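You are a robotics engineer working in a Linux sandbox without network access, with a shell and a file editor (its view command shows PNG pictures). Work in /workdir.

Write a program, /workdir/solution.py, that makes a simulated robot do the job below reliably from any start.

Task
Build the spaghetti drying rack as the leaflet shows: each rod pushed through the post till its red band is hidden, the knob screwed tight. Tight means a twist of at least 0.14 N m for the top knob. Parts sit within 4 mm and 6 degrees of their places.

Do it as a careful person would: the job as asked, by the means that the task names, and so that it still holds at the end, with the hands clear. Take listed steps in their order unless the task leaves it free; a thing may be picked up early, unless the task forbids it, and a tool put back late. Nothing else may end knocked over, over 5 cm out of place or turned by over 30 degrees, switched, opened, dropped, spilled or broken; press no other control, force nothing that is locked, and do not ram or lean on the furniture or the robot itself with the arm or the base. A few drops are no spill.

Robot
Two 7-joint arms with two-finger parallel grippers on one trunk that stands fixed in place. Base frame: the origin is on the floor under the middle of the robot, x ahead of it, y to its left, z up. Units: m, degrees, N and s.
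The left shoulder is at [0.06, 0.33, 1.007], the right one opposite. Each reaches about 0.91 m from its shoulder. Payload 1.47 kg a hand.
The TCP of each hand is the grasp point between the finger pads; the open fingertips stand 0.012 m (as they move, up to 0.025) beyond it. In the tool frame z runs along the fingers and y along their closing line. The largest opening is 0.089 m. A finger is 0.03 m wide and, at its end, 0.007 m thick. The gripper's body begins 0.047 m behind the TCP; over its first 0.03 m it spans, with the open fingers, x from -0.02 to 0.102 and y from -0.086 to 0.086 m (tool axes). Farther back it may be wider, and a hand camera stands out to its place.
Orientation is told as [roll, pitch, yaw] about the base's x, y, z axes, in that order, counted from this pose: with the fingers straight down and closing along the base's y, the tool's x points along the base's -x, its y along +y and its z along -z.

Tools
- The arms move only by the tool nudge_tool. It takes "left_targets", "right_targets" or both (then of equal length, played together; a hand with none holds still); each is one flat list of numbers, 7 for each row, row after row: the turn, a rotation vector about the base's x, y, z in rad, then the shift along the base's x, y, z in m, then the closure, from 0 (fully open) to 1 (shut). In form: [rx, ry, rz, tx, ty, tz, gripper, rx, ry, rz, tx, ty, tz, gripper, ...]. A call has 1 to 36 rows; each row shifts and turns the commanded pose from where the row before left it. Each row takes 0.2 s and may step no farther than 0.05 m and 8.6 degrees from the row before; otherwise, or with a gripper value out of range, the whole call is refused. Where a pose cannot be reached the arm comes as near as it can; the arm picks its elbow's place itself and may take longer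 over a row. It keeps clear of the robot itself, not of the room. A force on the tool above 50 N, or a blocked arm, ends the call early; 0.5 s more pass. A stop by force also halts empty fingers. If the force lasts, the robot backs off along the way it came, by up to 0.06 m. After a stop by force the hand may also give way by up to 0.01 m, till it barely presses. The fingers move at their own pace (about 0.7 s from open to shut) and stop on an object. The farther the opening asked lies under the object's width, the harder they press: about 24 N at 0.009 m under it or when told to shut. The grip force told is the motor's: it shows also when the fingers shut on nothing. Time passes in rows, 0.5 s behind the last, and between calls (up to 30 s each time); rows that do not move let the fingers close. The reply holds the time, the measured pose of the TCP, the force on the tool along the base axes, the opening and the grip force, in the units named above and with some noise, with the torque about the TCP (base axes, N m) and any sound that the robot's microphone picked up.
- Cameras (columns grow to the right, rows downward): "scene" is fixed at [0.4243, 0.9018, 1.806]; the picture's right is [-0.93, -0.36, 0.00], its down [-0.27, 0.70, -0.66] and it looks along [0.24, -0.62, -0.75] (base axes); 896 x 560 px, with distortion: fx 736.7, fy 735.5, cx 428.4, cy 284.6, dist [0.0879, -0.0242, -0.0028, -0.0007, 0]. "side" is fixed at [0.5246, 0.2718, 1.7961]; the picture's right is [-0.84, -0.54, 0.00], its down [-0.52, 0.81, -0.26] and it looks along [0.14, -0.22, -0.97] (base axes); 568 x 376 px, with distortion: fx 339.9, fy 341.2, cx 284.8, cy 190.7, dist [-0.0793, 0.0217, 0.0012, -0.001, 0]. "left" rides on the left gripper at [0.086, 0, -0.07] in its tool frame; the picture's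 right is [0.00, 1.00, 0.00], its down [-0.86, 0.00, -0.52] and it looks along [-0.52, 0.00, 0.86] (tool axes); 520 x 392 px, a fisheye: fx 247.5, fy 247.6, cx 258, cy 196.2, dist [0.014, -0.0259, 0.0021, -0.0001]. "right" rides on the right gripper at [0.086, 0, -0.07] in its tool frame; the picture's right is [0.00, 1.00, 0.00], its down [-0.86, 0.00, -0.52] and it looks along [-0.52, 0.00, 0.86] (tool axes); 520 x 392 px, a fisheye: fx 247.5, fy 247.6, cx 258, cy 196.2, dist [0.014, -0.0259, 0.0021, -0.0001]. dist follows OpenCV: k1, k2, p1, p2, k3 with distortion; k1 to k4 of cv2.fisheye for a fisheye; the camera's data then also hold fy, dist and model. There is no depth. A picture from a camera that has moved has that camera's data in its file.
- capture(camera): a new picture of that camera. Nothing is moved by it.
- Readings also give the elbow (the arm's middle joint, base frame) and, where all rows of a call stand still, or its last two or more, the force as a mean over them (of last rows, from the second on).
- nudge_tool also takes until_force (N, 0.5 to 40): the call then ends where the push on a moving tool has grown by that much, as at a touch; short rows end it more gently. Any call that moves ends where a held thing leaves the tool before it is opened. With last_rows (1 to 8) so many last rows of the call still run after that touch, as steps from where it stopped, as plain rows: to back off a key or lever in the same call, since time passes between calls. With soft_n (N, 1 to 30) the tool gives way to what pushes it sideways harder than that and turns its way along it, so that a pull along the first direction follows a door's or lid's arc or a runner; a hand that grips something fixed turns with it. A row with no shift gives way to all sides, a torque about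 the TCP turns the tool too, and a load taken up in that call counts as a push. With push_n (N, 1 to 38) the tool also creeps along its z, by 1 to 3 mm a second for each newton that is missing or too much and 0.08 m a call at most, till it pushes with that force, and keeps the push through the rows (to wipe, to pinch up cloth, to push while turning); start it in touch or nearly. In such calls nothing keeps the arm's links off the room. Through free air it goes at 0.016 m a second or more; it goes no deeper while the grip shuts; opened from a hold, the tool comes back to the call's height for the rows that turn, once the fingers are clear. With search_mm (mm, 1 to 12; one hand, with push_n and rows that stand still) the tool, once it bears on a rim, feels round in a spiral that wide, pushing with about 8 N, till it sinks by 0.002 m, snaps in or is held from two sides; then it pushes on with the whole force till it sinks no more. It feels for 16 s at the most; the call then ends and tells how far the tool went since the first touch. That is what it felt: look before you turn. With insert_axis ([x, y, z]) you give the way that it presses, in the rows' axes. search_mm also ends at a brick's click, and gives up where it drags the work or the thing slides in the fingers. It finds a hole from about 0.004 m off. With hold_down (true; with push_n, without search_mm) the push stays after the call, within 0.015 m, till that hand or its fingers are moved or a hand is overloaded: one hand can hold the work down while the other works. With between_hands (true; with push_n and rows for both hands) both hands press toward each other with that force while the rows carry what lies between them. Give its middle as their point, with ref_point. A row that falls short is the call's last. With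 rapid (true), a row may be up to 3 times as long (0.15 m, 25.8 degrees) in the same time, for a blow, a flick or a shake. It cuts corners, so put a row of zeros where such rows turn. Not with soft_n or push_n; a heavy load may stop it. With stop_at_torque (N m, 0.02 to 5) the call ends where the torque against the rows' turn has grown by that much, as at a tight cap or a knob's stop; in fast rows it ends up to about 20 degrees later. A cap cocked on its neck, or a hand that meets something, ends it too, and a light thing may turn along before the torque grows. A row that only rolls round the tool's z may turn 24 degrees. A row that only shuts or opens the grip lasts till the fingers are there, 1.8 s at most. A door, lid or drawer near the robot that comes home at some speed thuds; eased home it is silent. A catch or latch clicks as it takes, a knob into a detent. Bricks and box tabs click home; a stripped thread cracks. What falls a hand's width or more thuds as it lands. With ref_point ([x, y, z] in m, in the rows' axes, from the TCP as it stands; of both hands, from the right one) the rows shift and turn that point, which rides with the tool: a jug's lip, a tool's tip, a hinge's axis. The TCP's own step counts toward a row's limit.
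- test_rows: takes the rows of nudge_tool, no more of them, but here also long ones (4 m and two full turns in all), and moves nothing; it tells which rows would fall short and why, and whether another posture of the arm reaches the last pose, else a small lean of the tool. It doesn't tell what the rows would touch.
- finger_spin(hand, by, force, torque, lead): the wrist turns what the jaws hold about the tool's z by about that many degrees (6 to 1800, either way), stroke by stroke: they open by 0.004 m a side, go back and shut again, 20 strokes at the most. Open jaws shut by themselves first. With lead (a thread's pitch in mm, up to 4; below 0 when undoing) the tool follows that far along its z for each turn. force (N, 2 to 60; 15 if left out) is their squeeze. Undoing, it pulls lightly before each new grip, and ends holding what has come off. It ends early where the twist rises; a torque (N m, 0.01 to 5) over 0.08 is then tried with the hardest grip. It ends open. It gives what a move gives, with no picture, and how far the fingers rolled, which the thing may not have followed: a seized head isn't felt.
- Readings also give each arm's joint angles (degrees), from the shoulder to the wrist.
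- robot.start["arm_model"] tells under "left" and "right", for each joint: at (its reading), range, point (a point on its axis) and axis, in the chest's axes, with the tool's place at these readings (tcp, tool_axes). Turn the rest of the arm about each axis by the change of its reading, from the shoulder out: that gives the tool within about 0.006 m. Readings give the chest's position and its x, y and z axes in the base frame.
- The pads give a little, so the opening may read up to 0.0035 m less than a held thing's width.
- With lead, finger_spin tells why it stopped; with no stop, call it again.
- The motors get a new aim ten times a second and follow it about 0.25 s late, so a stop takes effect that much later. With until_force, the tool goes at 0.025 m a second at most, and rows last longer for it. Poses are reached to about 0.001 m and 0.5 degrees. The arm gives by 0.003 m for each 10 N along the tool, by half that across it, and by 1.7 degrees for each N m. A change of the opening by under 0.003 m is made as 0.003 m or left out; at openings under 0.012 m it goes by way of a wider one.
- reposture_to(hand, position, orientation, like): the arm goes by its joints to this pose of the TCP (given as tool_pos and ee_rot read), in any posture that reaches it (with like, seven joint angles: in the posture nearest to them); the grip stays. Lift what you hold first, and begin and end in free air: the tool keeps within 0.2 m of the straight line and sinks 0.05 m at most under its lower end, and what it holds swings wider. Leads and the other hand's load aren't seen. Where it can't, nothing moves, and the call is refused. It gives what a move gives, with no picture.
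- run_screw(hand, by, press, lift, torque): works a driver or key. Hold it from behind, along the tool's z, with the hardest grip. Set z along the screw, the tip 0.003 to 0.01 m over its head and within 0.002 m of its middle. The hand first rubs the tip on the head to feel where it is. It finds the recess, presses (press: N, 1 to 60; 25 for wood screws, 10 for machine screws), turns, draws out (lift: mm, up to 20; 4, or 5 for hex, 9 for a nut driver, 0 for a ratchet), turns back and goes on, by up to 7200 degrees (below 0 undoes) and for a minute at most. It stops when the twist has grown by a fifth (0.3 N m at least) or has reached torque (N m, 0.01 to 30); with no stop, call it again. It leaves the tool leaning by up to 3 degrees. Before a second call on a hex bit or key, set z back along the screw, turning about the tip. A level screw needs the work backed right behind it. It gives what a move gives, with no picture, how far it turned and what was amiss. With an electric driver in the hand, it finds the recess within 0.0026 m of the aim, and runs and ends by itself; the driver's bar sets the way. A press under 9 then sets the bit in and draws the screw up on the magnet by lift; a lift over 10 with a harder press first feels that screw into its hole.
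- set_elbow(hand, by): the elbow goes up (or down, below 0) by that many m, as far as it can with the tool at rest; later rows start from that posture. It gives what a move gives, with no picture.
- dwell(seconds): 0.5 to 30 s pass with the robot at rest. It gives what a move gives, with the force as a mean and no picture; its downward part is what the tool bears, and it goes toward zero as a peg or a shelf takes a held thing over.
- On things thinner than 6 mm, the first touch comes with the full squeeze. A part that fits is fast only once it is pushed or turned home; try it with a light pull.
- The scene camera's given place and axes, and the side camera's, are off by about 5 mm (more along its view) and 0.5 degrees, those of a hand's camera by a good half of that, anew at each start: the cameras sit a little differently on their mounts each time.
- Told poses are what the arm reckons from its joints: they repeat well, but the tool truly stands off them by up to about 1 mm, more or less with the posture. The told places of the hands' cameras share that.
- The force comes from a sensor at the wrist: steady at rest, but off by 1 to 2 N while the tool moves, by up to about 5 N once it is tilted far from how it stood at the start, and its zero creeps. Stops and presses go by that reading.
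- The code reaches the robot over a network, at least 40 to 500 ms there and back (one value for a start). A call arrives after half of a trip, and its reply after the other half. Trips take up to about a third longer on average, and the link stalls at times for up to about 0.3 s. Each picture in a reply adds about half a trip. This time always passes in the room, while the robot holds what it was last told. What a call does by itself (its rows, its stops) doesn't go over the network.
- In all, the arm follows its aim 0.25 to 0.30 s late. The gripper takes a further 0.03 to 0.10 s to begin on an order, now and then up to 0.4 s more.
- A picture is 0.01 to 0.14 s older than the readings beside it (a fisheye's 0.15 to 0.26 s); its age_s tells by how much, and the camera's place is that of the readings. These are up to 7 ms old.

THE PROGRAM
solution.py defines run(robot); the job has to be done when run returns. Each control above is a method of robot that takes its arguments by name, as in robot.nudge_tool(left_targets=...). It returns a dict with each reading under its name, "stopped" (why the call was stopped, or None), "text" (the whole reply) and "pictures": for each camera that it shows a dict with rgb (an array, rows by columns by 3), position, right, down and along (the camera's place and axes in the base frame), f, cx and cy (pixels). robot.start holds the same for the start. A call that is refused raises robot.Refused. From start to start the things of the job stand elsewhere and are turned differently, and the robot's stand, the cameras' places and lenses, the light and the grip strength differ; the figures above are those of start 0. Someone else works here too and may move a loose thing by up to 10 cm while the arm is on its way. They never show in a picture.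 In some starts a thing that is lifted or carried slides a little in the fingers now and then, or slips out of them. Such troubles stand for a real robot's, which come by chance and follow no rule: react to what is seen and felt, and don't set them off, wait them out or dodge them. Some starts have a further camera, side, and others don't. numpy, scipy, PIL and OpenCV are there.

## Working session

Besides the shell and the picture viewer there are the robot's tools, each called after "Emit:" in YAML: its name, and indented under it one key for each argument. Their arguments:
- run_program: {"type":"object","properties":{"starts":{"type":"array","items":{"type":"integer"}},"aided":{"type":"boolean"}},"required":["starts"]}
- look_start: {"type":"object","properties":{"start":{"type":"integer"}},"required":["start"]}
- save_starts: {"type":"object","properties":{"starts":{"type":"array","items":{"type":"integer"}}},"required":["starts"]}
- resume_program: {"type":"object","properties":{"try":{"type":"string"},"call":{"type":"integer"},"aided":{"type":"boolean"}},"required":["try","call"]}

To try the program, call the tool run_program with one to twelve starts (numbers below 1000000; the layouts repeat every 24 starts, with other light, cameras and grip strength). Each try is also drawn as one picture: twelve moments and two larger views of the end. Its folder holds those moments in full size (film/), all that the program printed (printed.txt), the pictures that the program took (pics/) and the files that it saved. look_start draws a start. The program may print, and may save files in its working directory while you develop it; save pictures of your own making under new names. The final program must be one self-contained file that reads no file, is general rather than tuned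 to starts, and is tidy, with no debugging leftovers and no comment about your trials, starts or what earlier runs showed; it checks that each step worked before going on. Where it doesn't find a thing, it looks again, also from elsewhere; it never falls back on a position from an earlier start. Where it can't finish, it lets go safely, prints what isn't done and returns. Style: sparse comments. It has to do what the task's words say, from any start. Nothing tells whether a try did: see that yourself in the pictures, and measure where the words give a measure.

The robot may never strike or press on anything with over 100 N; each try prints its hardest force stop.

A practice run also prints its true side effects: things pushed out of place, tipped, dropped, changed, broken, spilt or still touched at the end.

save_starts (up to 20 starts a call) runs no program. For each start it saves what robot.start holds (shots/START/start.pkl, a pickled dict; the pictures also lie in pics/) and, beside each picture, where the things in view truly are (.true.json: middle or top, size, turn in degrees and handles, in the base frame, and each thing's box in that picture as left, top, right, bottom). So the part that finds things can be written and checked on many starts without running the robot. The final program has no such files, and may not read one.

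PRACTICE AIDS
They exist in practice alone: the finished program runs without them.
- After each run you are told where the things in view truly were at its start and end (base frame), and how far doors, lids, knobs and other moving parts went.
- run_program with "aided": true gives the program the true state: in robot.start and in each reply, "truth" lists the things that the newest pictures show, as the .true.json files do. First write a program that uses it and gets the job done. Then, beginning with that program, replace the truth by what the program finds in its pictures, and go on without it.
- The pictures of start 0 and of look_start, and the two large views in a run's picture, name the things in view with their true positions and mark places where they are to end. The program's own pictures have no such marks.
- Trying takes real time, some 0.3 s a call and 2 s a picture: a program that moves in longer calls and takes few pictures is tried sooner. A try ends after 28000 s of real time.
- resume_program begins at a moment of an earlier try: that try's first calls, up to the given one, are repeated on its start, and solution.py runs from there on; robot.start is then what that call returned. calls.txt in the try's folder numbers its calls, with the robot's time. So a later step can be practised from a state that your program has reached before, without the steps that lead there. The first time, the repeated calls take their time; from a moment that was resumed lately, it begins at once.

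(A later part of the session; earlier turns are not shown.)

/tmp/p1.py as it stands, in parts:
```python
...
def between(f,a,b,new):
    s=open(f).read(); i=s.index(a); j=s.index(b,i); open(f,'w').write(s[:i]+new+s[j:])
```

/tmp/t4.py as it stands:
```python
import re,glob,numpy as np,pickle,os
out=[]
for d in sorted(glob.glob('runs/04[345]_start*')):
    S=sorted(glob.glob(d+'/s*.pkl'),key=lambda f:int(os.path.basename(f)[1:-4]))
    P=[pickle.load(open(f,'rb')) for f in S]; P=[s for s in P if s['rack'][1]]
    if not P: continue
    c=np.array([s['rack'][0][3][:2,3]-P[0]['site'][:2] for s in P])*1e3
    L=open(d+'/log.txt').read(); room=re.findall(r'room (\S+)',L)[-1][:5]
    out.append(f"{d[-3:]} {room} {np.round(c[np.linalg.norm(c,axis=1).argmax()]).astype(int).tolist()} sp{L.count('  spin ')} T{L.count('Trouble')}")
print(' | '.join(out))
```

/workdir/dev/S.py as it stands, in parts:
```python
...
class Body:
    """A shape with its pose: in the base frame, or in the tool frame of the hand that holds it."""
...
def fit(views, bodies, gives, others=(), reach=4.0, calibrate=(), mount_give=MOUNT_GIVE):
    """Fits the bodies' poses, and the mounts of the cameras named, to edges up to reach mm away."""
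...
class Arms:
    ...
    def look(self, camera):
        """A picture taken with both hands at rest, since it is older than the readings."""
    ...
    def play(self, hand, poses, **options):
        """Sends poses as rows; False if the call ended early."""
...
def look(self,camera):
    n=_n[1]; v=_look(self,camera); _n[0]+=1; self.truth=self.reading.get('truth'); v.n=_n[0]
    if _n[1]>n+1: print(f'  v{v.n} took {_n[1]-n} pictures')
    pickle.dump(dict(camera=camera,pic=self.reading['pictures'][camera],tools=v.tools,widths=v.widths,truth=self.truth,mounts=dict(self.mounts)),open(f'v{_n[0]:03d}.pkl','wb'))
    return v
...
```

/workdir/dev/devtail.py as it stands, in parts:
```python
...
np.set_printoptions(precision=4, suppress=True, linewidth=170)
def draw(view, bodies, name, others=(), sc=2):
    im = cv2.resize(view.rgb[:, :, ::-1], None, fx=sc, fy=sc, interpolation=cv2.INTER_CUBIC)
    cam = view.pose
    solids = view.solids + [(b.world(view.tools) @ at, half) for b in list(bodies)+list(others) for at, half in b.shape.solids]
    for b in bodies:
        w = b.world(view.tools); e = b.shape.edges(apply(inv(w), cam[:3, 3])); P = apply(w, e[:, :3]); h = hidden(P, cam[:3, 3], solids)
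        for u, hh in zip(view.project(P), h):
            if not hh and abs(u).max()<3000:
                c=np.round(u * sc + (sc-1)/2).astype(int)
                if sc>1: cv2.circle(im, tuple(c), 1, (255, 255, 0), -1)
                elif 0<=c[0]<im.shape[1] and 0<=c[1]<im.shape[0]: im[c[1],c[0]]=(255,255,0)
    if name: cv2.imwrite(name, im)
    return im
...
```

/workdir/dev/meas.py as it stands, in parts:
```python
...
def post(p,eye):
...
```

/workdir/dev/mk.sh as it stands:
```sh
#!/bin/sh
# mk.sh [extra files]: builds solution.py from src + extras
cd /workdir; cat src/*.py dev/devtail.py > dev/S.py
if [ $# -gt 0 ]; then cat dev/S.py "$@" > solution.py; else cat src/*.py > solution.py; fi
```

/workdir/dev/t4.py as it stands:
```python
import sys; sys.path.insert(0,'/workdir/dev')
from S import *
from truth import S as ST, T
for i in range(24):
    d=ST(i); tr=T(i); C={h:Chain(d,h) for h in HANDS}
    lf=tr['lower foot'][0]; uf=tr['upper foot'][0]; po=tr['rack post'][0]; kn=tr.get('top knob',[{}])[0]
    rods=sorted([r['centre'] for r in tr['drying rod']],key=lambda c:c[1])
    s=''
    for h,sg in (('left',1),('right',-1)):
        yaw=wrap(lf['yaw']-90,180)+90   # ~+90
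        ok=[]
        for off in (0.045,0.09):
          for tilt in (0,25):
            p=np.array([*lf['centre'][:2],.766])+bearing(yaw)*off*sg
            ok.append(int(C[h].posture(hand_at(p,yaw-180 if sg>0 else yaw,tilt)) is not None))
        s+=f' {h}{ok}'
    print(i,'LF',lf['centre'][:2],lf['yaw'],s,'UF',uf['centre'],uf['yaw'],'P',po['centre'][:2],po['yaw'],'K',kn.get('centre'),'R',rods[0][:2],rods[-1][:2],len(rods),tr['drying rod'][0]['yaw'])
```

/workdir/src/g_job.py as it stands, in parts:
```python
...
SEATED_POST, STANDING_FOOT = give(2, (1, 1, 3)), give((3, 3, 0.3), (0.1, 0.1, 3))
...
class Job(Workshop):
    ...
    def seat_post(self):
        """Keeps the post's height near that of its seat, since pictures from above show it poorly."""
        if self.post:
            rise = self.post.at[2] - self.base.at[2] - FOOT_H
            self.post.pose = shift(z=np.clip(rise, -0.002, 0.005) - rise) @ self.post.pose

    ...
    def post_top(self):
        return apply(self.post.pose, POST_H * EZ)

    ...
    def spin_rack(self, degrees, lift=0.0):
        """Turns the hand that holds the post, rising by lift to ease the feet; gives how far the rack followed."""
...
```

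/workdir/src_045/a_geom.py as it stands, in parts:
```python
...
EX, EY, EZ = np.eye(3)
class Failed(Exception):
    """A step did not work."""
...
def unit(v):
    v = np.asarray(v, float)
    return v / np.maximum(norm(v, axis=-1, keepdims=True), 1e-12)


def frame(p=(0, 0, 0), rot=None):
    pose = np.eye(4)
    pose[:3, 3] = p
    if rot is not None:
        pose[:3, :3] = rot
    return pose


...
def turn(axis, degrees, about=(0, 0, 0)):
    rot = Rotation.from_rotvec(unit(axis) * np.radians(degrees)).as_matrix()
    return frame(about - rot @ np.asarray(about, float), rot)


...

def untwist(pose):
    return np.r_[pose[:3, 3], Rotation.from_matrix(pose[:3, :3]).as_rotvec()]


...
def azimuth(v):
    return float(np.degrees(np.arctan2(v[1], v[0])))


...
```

```bash
cd /workdir; python3 - <<'E'
exec(open('/tmp/p1.py').read())
between('src/g_job.py',"    def spin_rack(self","        base, post = max(tries",'''    def spin_rack(self, degrees, lift=0.0):
        """Turns the hand that holds the post, rising by lift to ease the feet; gives how far the rack followed."""
        top, start, yaw = self.post_top(), self.aim[LEFT], azimuth(self.base.axis)
        crept = (self.base.at - self.site) * (1, 1, 0)
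        back = -unit(crept) * np.clip(0.5 * (norm(crept) - 0.004), 0, 0.004)
        shares = np.linspace(0, 1, int(abs(degrees) / 3) + 2)
        poses = [frame(s * back + lift * (0.3 + 0.7 * s) * EZ) @ turn(EZ, degrees * s, top) @ start for s in shares]
        end = frame(back) @ turn(EZ, degrees, top) @ start
        if not self.play(LEFT, poses + [poses[-1]] + [end] * (3 if lift else 1)):
            raise Failed('the rack does not turn')
        views, tries = [self.look(LEFT)], []
        self.seat_post()
        for a in degrees - np.sign(degrees) * np.arange(-2, abs(degrees) + 3, 3):
            tries.append([Body(self.base.shape, frame(back / 2) @ turn(EZ, a, self.base.at) @ self.base.pose),
                          Body(self.post.shape, frame(back) @ turn(EZ, a, top) @ self.post.pose)])
            fit(views, tries[-1], [STANDING_FOOT, SEATED_POST], reach=4)
''')
E
sed -n '/^def unit/,/^def /p' src/a_geom.py; awk 'length>120' src/*.py; sh dev/mk.sh dev/empty.py; python3 -c "import solution"
```

```text
def unit(v):
    v = np.asarray(v, float)
    return v / np.maximum(norm(v, axis=-1, keepdims=True), 1e-12)


def frame(p=(0, 0, 0), rot=None):
```

Emit:
run_program:
  starts: [226,224,213,227,260,261,262,263]
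  aided: true

```text
start 226: the program ran to its end; ended at 1104 s after 672 calls; force stops 0; side effects: none; picture: runs/046_start226/film.png
truly, at the start (base frame, m): lower foot middle [0.732, 0.002, 0.754], turned -90.0 degrees; upper foot middle [0.732, 0.225, 0.762], turned 0.0 degrees; rack post middle [0.7, 0.321, 0.766], turned -90.0 degrees; drying rod middle [0.638, -0.217, 0.766], turned 11.0 degrees; drying rod middle [0.644, -0.245, 0.766], turned 11.0 degrees; drying rod middle [0.65, -0.273, 0.766], turned 11.0 degrees; drying rod middle [0.655, -0.302, 0.766], turned 11.0 degrees; drying rod middle [0.661, -0.332, 0.766], turned 11.0 degrees; drying rod middle [0.667, -0.359, 0.766], turned 11.0 degrees; drying rod middle [0.673, -0.387, 0.766], turned 11.0 degrees; drying rod middle [0.679, -0.417, 0.766], turned 11.0 degrees; drying rod middle [0.684, -0.444, 0.766], turned 11.0 degrees; top knob middle [0.567, 0.27, 0.766], turned -83.0 degrees; rod board middle [0.661, -0.331, 0.753], turned -79.0 degrees; post board middle [0.7, 0.27, 0.751], turned -90.0 degrees
truly, at the end (base frame, m): lower foot middle [0.59, 0.032, 0.754], turned -178.0 degrees; upper foot middle [0.59, 0.032, 0.754], turned 92.0 degrees; rack post middle [0.589, 0.032, 0.903], turned 2.0 degrees; drying rod middle [0.589, 0.031, 0.866], turned -77.0 degrees; drying rod middle [0.59, 0.031, 0.887], turned -57.0 degrees; drying rod middle [0.589, 0.032, 0.908], turned -37.0 degrees; drying rod middle [0.589, 0.032, 0.929], turned -17.0 degrees; drying rod middle [0.589, 0.032, 0.95], turned 3.0 degrees; drying rod middle [0.589, 0.032, 0.971], turned 22.0 degrees; drying rod middle [0.589, 0.032, 0.992], turned 41.0 degrees; drying rod middle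 [0.589, 0.031, 1.013], turned 60.0 degrees; drying rod middle [0.589, 0.029, 1.034], turned 80.0 degrees; top knob middle [0.589, 0.032, 1.072], turned -80.0 degrees; rod board middle [0.66, -0.33, 0.753], turned -79.0 degrees; post board middle [0.7, 0.27, 0.751], turned -90.0 degrees
The rack is built and the knob is tight.

start 224: the program ran to its end; ended at 1551 s after 827 calls; force stops 0; side effects: none; picture: runs/046_start224/film.png
truly, at the start (base frame, m): lower foot middle [0.766, 0.075, 0.754], turned -89.0 degrees; upper foot middle [0.782, 0.275, 0.762], turned 0.0 degrees; rack post middle [0.751, 0.371, 0.766], turned -90.0 degrees; drying rod middle [0.748, -0.166, 0.766], turned -13.0 degrees; drying rod middle [0.742, -0.194, 0.766], turned -13.0 degrees; drying rod middle [0.735, -0.223, 0.766], turned -13.0 degrees; drying rod middle [0.728, -0.251, 0.766], turned -13.0 degrees; drying rod middle [0.721, -0.28, 0.766], turned -13.0 degrees; drying rod middle [0.715, -0.307, 0.766], turned -13.0 degrees; drying rod middle [0.708, -0.335, 0.766], turned -13.0 degrees; drying rod middle [0.701, -0.365, 0.766], turned -13.0 degrees; drying rod middle [0.695, -0.392, 0.766], turned -13.0 degrees; top knob middle [0.607, 0.165, 0.758], turned -42.0 degrees; post board middle [0.75, 0.32, 0.751], turned -90.0 degrees
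truly, at the end (base frame, m): lower foot middle [0.611, 0.089, 0.754], turned -178.0 degrees; upper foot middle [0.61, 0.089, 0.754], turned 92.0 degrees; rack post middle [0.611, 0.089, 0.903], turned 4.0 degrees; drying rod middle [0.61, 0.09, 0.866], turned -75.0 degrees; drying rod middle [0.61, 0.09, 0.887], turned -55.0 degrees; drying rod middle [0.61, 0.09, 0.908], turned -35.0 degrees; drying rod middle [0.61, 0.089, 0.929], turned -15.0 degrees; drying rod middle [0.609, 0.089, 0.95], turned 5.0 degrees; drying rod middle [0.61, 0.089, 0.971], turned 24.0 degrees; drying rod middle [0.61, 0.089, 0.992], turned 43.0 degrees; drying rod middle [0.611, 0.089, 1.013], turned 63.0 degrees; drying rod middle [0.61, 0.088, 1.034], turned 82.0 degrees; top knob middle [0.611, 0.089, 1.072], turned -172.0 degrees; rod board middle [0.719, -0.281, 0.753], turned -103.0 degrees; post board middle [0.75, 0.32, 0.751], turned -90.0 degrees
The rack is built and the knob is tight.

start 213: the program ran to its end; ended at 1741 s after 923 calls; force stops 0; side effects: none; picture: runs/046_start213/film.png
truly, at the start (base frame, m): lower foot middle [0.73, 0.128, 0.754], turned -86.0 degrees; upper foot middle [0.752, 0.373, 0.762], turned 177.0 degrees; rack post middle [0.698, 0.467, 0.766], turned -91.0 degrees; drying rod middle [0.703, -0.095, 0.766], turned -3.0 degrees; drying rod middle [0.702, -0.124, 0.766], turned -3.0 degrees; drying rod middle [0.701, -0.153, 0.766], turned -3.0 degrees; drying rod middle [0.699, -0.182, 0.766], turned -3.0 degrees; drying rod middle [0.698, -0.212, 0.766], turned -3.0 degrees; drying rod middle [0.697, -0.24, 0.766], turned -3.0 degrees; drying rod middle [0.695, -0.269, 0.766], turned -3.0 degrees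; drying rod middle [0.694, -0.299, 0.766], turned -3.0 degrees; drying rod middle [0.693, -0.326, 0.766], turned -3.0 degrees; top knob middle [0.556, 0.407, 0.766], turned -20.0 degrees; tumbler middle [0.416, -0.714, 0.674], turned 180.0 degrees; bread roll middle [0.586, -0.699, 0.658]; bread plate middle [0.586, -0.699, 0.638], turned 180.0 degrees
truly, at the end (base frame, m): lower foot middle [0.6, 0.157, 0.754], turned 175.0 degrees; upper foot middle [0.6, 0.157, 0.754], turned -95.0 degrees; rack post middle [0.6, 0.157, 0.903], turned -4.0 degrees; drying rod middle [0.6, 0.157, 0.866], turned -85.0 degrees; drying rod middle [0.6, 0.158, 0.887], turned -65.0 degrees; drying rod middle [0.6, 0.158, 0.908], turned -45.0 degrees; drying rod middle [0.599, 0.158, 0.929], turned -24.0 degrees; drying rod middle [0.6, 0.157, 0.95], turned -4.0 degrees; drying rod middle [0.6, 0.157, 0.971], turned 15.0 degrees; drying rod middle [0.6, 0.157, 0.992], turned 35.0 degrees; drying rod middle [0.6, 0.157, 1.013], turned 56.0 degrees; drying rod middle [0.601, 0.158, 1.034], turned 77.0 degrees; top knob middle [0.6, 0.157, 1.072], turned -21.0 degrees; rod board middle [0.697, -0.211, 0.753], turned -93.0 degrees; post board middle [0.697, 0.415, 0.751], turned -91.0 degrees
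The rack is built and the knob is tight.

start 227: the program ran to its end; ended at 1088 s after 629 calls; force stops 0; side effects: none; picture: runs/046_start227/film.png
truly, at the start (base frame, m): lower foot middle [0.717, 0.087, 0.754], turned -82.0 degrees; upper foot middle [0.732, 0.325, 0.762], turned 0.0 degrees; rack post middle [0.701, 0.421, 0.766], turned -90.0 degrees; drying rod middle [0.661, -0.12, 0.766], turned 5.0 degrees; drying rod middle [0.663, -0.149, 0.766], turned 5.0 degrees; drying rod middle [0.666, -0.177, 0.766], turned 5.0 degrees; drying rod middle [0.668, -0.206, 0.766], turned 5.0 degrees; drying rod middle [0.671, -0.237, 0.766], turned 5.0 degrees; drying rod middle [0.673, -0.264, 0.766], turned 5.0 degrees; drying rod middle [0.675, -0.293, 0.766], turned 5.0 degrees; drying rod middle [0.678, -0.323, 0.766], turned 5.0 degrees; drying rod middle [0.68, -0.351, 0.766], turned 5.0 degrees; top knob middle [0.548, 0.335, 0.766], turned 127.0 degrees; tumbler middle [0.416, -0.764, 0.674], turned 180.0 degrees; post board middle [0.7, 0.37, 0.751], turned -90.0 degrees
truly, at the end (base frame, m): lower foot middle [0.604, 0.113, 0.754], turned 180.0 degrees; upper foot middle [0.604, 0.113, 0.754], turned 90.0 degrees; rack post middle [0.604, 0.113, 0.903], turned 1.0 degrees; drying rod middle [0.604, 0.113, 0.866], turned -80.0 degrees; drying rod middle [0.604, 0.113, 0.887], turned -60.0 degrees; drying rod middle [0.604, 0.113, 0.908], turned -40.0 degrees; drying rod middle [0.604, 0.113, 0.929], turned -20.0 degrees; drying rod middle [0.604, 0.113, 0.95], turned 0.0 degrees; drying rod middle [0.605, 0.114, 0.971], turned 20.0 degrees; drying rod middle [0.605, 0.114, 0.992], turned 40.0 degrees;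 drying rod middle [0.604, 0.113, 1.013], turned 60.0 degrees; drying rod middle [0.604, 0.112, 1.034], turned 80.0 degrees; top knob middle [0.604, 0.113, 1.072], turned 130.0 degrees; rod board middle [0.67, -0.235, 0.753], turned -86.0 degrees; post board middle [0.7, 0.37, 0.751], turned -90.0 degrees
The rack is built and the knob is tight.

start 260: the program ran to its end; ended at 1462 s after 882 calls; force stops 0; side effects: none; picture: runs/046_start260/film.png
truly, at the start (base frame, m): lower foot middle [0.739, 0.092, 0.754], turned -88.0 degrees; upper foot middle [0.732, 0.325, 0.762], turned 0.0 degrees; rack post middle [0.701, 0.421, 0.766], turned -90.0 degrees; drying rod middle [0.669, -0.135, 0.766], turned 10.0 degrees; drying rod middle [0.674, -0.164, 0.766], turned 10.0 degrees; drying rod middle [0.679, -0.192, 0.766], turned 10.0 degrees; drying rod middle [0.684, -0.221, 0.766], turned 10.0 degrees; drying rod middle [0.69, -0.251, 0.766], turned 10.0 degrees; drying rod middle [0.694, -0.278, 0.766], turned 10.0 degrees; drying rod middle [0.7, -0.306, 0.766], turned 10.0 degrees; drying rod middle [0.705, -0.336, 0.766], turned 10.0 degrees; drying rod middle [0.71, -0.363, 0.766], turned 10.0 degrees; top knob middle [0.546, 0.208, 0.758], turned 14.0 degrees; post board middle [0.7, 0.37, 0.751], turned -90.0 degrees; rod board middle [0.689, -0.25, 0.753], turned -80.0 degrees
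truly, at the end (base frame, m): lower foot middle [0.596, 0.112, 0.754], turned -177.0 degrees; upper foot middle [0.596, 0.112, 0.754], turned 93.0 degrees; rack post middle [0.597, 0.112, 0.903], turned 4.0 degrees; drying rod middle [0.597, 0.111, 0.866], turned -77.0 degrees; drying rod middle [0.596, 0.11, 1.034], turned 83.0 degrees; drying rod middle [0.596, 0.111, 1.013], turned 63.0 degrees; drying rod middle [0.597, 0.111, 0.887], turned -58.0 degrees; drying rod middle [0.597, 0.111, 0.908], turned -37.0 degrees; drying rod middle [0.597, 0.111, 0.929], turned -17.0 degrees; drying rod middle [0.596, 0.112, 0.95], turned 3.0 degrees; drying rod middle [0.596, 0.112, 0.971], turned 23.0 degrees; drying rod middle [0.597, 0.112, 0.992], turned 42.0 degrees; top knob middle [0.597, 0.112, 1.072], turned 145.0 degrees; rod board middle [0.689, -0.249, 0.753], turned -80.0 degrees; post board middle [0.7, 0.37, 0.751], turned -90.0 degrees
The rack is built and the knob is tight.

start 261: the program ran to its end; ended at 1102 s after 671 calls; force stops 0; side effects: none; picture: runs/046_start261/film.png
truly, at the start (base frame, m): lower foot middle [0.73, 0.128, 0.754], turned -86.0 degrees; upper foot middle [0.752, 0.373, 0.762], turned 177.0 degrees; rack post middle [0.698, 0.467, 0.766], turned -91.0 degrees; drying rod middle [0.703, -0.095, 0.766], turned -3.0 degrees; drying rod middle [0.702, -0.124, 0.766], turned -3.0 degrees; drying rod middle [0.701, -0.153, 0.766], turned -3.0 degrees; drying rod middle [0.699, -0.182, 0.766], turned -3.0 degrees; drying rod middle [0.698, -0.212, 0.766], turned -3.0 degrees; drying rod middle [0.697, -0.24, 0.766], turned -3.0 degrees; drying rod middle [0.695, -0.269, 0.766], turned -3.0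 degrees; drying rod middle [0.694, -0.299, 0.766], turned -3.0 degrees; drying rod middle [0.693, -0.326, 0.766], turned -3.0 degrees; top knob middle [0.556, 0.407, 0.766], turned -20.0 degrees; rod board middle [0.698, -0.211, 0.753], turned -93.0 degrees; post board middle [0.697, 0.415, 0.751], turned -91.0 degrees
truly, at the end (base frame, m): lower foot middle [0.606, 0.156, 0.754], turned 178.0 degrees; upper foot middle [0.606, 0.156, 0.754], turned -92.0 degrees; rack post middle [0.606, 0.156, 0.903], turned -1.0 degrees; drying rod middle [0.606, 0.156, 0.866], turned -82.0 degrees; drying rod middle [0.606, 0.156, 0.887], turned -63.0 degrees; drying rod middle [0.606, 0.156, 0.908], turned -43.0 degrees; drying rod middle [0.606, 0.156, 0.929], turned -22.0 degrees; drying rod middle [0.606, 0.156, 0.95], turned -3.0 degrees; drying rod middle [0.607, 0.156, 0.971], turned 17.0 degrees; drying rod middle [0.606, 0.156, 0.992], turned 37.0 degrees; drying rod middle [0.606, 0.155, 1.013], turned 57.0 degrees; drying rod middle [0.606, 0.155, 1.034], turned 78.0 degrees; top knob middle [0.606, 0.156, 1.072], turned -18.0 degrees; rod board middle [0.697, -0.211, 0.753], turned -93.0 degrees; post board middle [0.697, 0.415, 0.751], turned -91.0 degrees
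The rack is built and the knob is tight.

start 262: the program ran to its end; ended at 1257 s after 710 calls; force stops 0; side effects: none; picture: runs/046_start262/film.png
truly, at the start (base frame, m): lower foot middle [0.715, 0.098, 0.754], turned -90.0 degrees; upper foot middle [0.732, 0.325, 0.762], turned 0.0 degrees; rack post middle [0.701, 0.421, 0.766], turned -90.0 degrees; drying rod middle [0.707, -0.115, 0.766], turned -18.0 degrees; drying rod middle [0.698, -0.143, 0.766], turned -18.0 degrees; drying rod middle [0.689, -0.17, 0.766], turned -18.0 degrees; drying rod middle [0.68, -0.198, 0.766], turned -18.0 degrees; drying rod middle [0.671, -0.227, 0.766], turned -18.0 degrees; drying rod middle [0.662, -0.253, 0.766], turned -18.0 degrees; drying rod middle [0.653, -0.28, 0.766], turned -18.0 degrees; drying rod middle [0.644, -0.309, 0.766], turned -18.0 degrees; drying rod middle [0.635, -0.336, 0.766], turned -18.0 degrees; top knob middle [0.555, 0.357, 0.766], turned 123.0 degrees; rod board middle [0.671, -0.226, 0.753], turned -108.0 degrees; post board middle [0.7, 0.37, 0.751], turned -90.0 degrees
truly, at the end (base frame, m): lower foot middle [0.606, 0.113, 0.754], turned 0.0 degrees; upper foot middle [0.606, 0.113, 0.754], turned 89.0 degrees; rack post middle [0.606, 0.113, 0.903], turned 0.0 degrees; drying rod middle [0.606, 0.113, 0.866], turned -80.0 degrees; drying rod middle [0.606, 0.112, 0.887], turned -61.0 degrees; drying rod middle [0.607, 0.112, 0.908], turned -41.0 degrees; drying rod middle [0.607, 0.112, 0.929], turned -21.0 degrees; drying rod middle [0.607, 0.113, 0.95], turned -1.0 degrees; drying rod middle [0.607, 0.113, 0.971], turned 18.0 degrees; drying rod middle [0.606, 0.113, 0.992], turned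 39.0 degrees; drying rod middle [0.607, 0.113, 1.013], turned 60.0 degrees; drying rod middle [0.606, 0.113, 1.034], turned 79.0 degrees; top knob middle [0.606, 0.113, 1.072], turned 122.0 degrees; rod board middle [0.67, -0.224, 0.753], turned -108.0 degrees; post board middle [0.7, 0.37, 0.751], turned -90.0 degrees
The rack is built and the knob is tight.

start 263: the program ran to its end; ended at 1341 s after 724 calls; force stops 0; side effects: none; picture: runs/046_start263/film.png
truly, at the start (base frame, m): lower foot middle [0.715, 0.121, 0.754], turned -111.0 degrees; upper foot middle [0.732, 0.325, 0.762], turned 0.0 degrees; rack post middle [0.701, 0.421, 0.766], turned -90.0 degrees; drying rod middle [0.669, -0.117, 0.766], turned 5.0 degrees; drying rod middle [0.671, -0.146, 0.766], turned 5.0 degrees; drying rod middle [0.673, -0.175, 0.766], turned 5.0 degrees; drying rod middle [0.676, -0.204, 0.766], turned 5.0 degrees; drying rod middle [0.678, -0.234, 0.766], turned 5.0 degrees; drying rod middle [0.681, -0.262, 0.766], turned 5.0 degrees; drying rod middle [0.683, -0.29, 0.766], turned 5.0 degrees; drying rod middle [0.686, -0.321, 0.766], turned 5.0 degrees; drying rod middle [0.688, -0.348, 0.766], turned 5.0 degrees; top knob middle [0.557, 0.325, 0.766], turned 180.0 degrees; tumbler middle [0.416, -0.764, 0.674], turned 180.0 degrees; post board middle [0.7, 0.37, 0.751], turned -90.0 degrees
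truly, at the end (base frame, m): lower foot middle [0.598, 0.11, 0.754], turned 1.0 degrees; upper foot middle [0.598, 0.11, 0.754], turned 92.0 degrees; rack post middle [0.597, 0.11, 0.903], turned 2.0 degrees; drying rod middle [0.598, 0.109, 0.866], turned -79.0 degrees; drying rod middle [0.598, 0.109, 0.887], turned -58.0 degrees; drying rod middle [0.598, 0.109, 0.908], turned -38.0 degrees; drying rod middle [0.599, 0.109, 0.929], turned -18.0 degrees; drying rod middle [0.598, 0.11, 0.95], turned 2.0 degrees; drying rod middle [0.597, 0.11, 0.971], turned 22.0 degrees; drying rod middle [0.598, 0.111, 0.992], turned 42.0 degrees; drying rod middle [0.598, 0.11, 1.013], turned 61.0 degrees; drying rod middle [0.598, 0.11, 1.034], turned 80.0 degrees; top knob middle [0.597, 0.11, 1.072], turned -170.0 degrees; rod board middle [0.677, -0.231, 0.753], turned -86.0 degrees; post board middle [0.7, 0.37, 0.751], turned -90.0 degrees
The rack is built and the knob is tight.
```

```bash
cd /workdir; sed -i "s/04\[345\]/046/" /tmp/t4.py; python3 /tmp/t4.py; for d in runs/046*; do echo "== $d"; grep -E 'Trouble|Clearing|Looking again' $d/log.txt | cut -c1-110; grep -E '^  offs' $d/log.txt | tail -1 | sed 's/  */ /g; s/, /,/g'; done; grep -n 'BAND_L\|POST_R,' src/a_geom.py | head -3
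```

```text
213 0.164 [1, 7] sp19 T2 | 224 0.141 [-8, 0] sp14 T0 | 226 0.144 [10, 0] sp15 T0 | 227 0.161 [8, -3] sp17 T0 | 260 0.166 [1, 6] sp22 T3 | 261 0.161 [5, -4] sp15 T0 | 262 0.161 [10, 7] sp17 T0 | 263 0.162 [4, -8] sp20 T0
== runs/046_start213
Trouble with the lower foot: the left hand did not arrive (stopped in row 5 (left hand): the held thing left t
Trouble with rod 8: the right hand did not arrive (stopped in row 5 (right hand): the held thing left the tool
 offs [ 0. -0.9 -1. -1.2 -0.4 0.2 0.3 -0.1 0.2] true [-0.0,-0.9,-0.7,-1.4,-0.1,-0.2,-0.2,-0.2,1.0]
== runs/046_start224
 offs [-0.8 -0.7 -0.6 -0.9 -1.3 -0.1 -0.3 -0. -1.9] true [-1.2,-1.4,-1.4,-1.1,-2.3,-1.3,-1.3,-0.6,-1.6]
== runs/046_start226
 offs [ 0.4 0.4 -0.4 -1.4 -1.3 -1.7 -1.3 -0.2 -1.4] true [1.2,1.5,-0.0,-0.1,-0.1,-0.0,0.1,-0.5,-2.3]
== runs/046_start227
 offs [ 0.8 0.8 0.7 -0.1 -0. 0.8 0.1 -0.3 -1. ] true [0.2,0.1,-0.0,-0.1,-0.1,1.3,1.5,0.3,-0.5]
== runs/046_start260
Trouble with standing the knob up before the lower foot: the knob is not where it was.
Trouble with rod 2: the right hand did not arrive (stopped in row 6 (right hand): the held thing left the tool
Trouble with rod 7: the right hand did not arrive (stopped in row 5 (right hand): the held thing left the tool
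 offs [-0. 0.2 0.3 0.3 -1. -0.7 0.3 -0.9 -1.3] true [0.9,0.8,0.6,0.3,-1.1,-1.1,-0.3,-1.7,-2.5]
== runs/046_start261
 offs [-0.3 -0.2 -0.3 -0.1 -0.1 0.4 -0.1 -0.9 -0.9] true [-0.0,-0.0,-0.0,-0.0,-0.1,0.9,-0.1,-1.0,-1.1]
== runs/046_start262
 offs [ 0.7 0.1 -0.7 -1. 0.1 -0.5 0.5 -0.5 0.2] true [0.0,-0.9,-1.4,-1.3,-0.9,-0.8,0.2,-0.3,0.2]
== runs/046_start263
 offs [-0.2 -0.2 -0.5 -1.3 0.2 0.4 -0.8 0.4 -0.3] true [-1.1,-1.3,-1.4,-2.2,-0.9,0.2,-1.1,-0.1,0.3]
13:POST_R, POST_H, STUD_H = 0.018, 0.285, 0.012
16:ROD_R, ROD_L, BAND_L = 0.006, 0.26, 0.03
```

```bash
cd /workdir; rm -rf src_046; cp -r src src_046; sh dev/mk.sh; wc solution.py; grep -n '#' solution.py; grep -n 'print(\|open(\|pickle\|truth\|imwrite' solution.py; python3 -m pyflakes solution.py 2>&1 | head; python3 - <<'E'
import ast,re,collections
s=open('/workdir/solution.py').read(); t=ast.parse(s)
names=collections.Counter(re.findall(r'[A-Za-z_]\w*',s))
d=[n.name for n in ast.walk(t) if isinstance(n,(ast.FunctionDef,ast.ClassDef))]
d+=[x.id for n in t.body if isinstance(n,ast.Assign) for tg in n.targets for x in ast.walk(tg) if isinstance(x,ast.Name)]
print('unused',[n for n in d if names[n]<2])
E
md5sum solution.py
```

```text
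  2426  14192 118176 solution.py
26:# ---------------------------------------------------------------- geometry
111:# ---------------------------------------------------------------- part outlines
112:# An outline holds rows of: point, tangent, direction off the part, and colour weights that fall in that direction.
396:# ---------------------------------------------------------------- pictures and model fitting
602:# ---------------------------------------------------------------- finding the parts
862:# ---------------------------------------------------------------- arms
1050:# ---------------------------------------------------------------- looking round, picking and placing
1507:# ---------------------------------------------------------------- the job
654:def footprint(body, margin):
1305:                self.bare |= footprint(body, 0.014)
1314:                free = free & ~footprint(body, 0.003)
2388:                print(f'Clearing the hands: {trouble}.')
2402:                print(f'Trouble with {name}: {trouble}.')
2411:                    print(f'Looking again: {trouble}.')
2422:        print(f'Not done: rods {crooked} are off centre.')
2424:        print(f'Not done: {left} and what follows it.')
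2426:        print('The rack is built and the knob is tight.')
python3.13: No module named pyflakes
unused ['untwist']
7df3ea55fef606ded269d5703cd4445c  solution.py
```

```bash
cd /workdir; python3 - <<'E'
s=open('src/a_geom.py').read()
i=s.index('def untwist'); j=s.index('\ndef ',i)+1
f=s[i:j]; print(f)
open('src/a_geom.py','w').write(s[:i]+s[j:])
d=open('dev/devtail.py').read()
open('dev/devtail.py','w').write(d.replace('def draw(view',f+'def draw(view',1))
E
sh dev/mk.sh; python3 -c "import solution"; md5sum solution.py; cp solution.py final_a.py
```

```text
def untwist(pose):
    return np.r_[pose[:3, 3], Rotation.from_matrix(pose[:3, :3]).as_rotvec()]



40f2441c237dd2e93d480d8f6d0da317  solution.py
```

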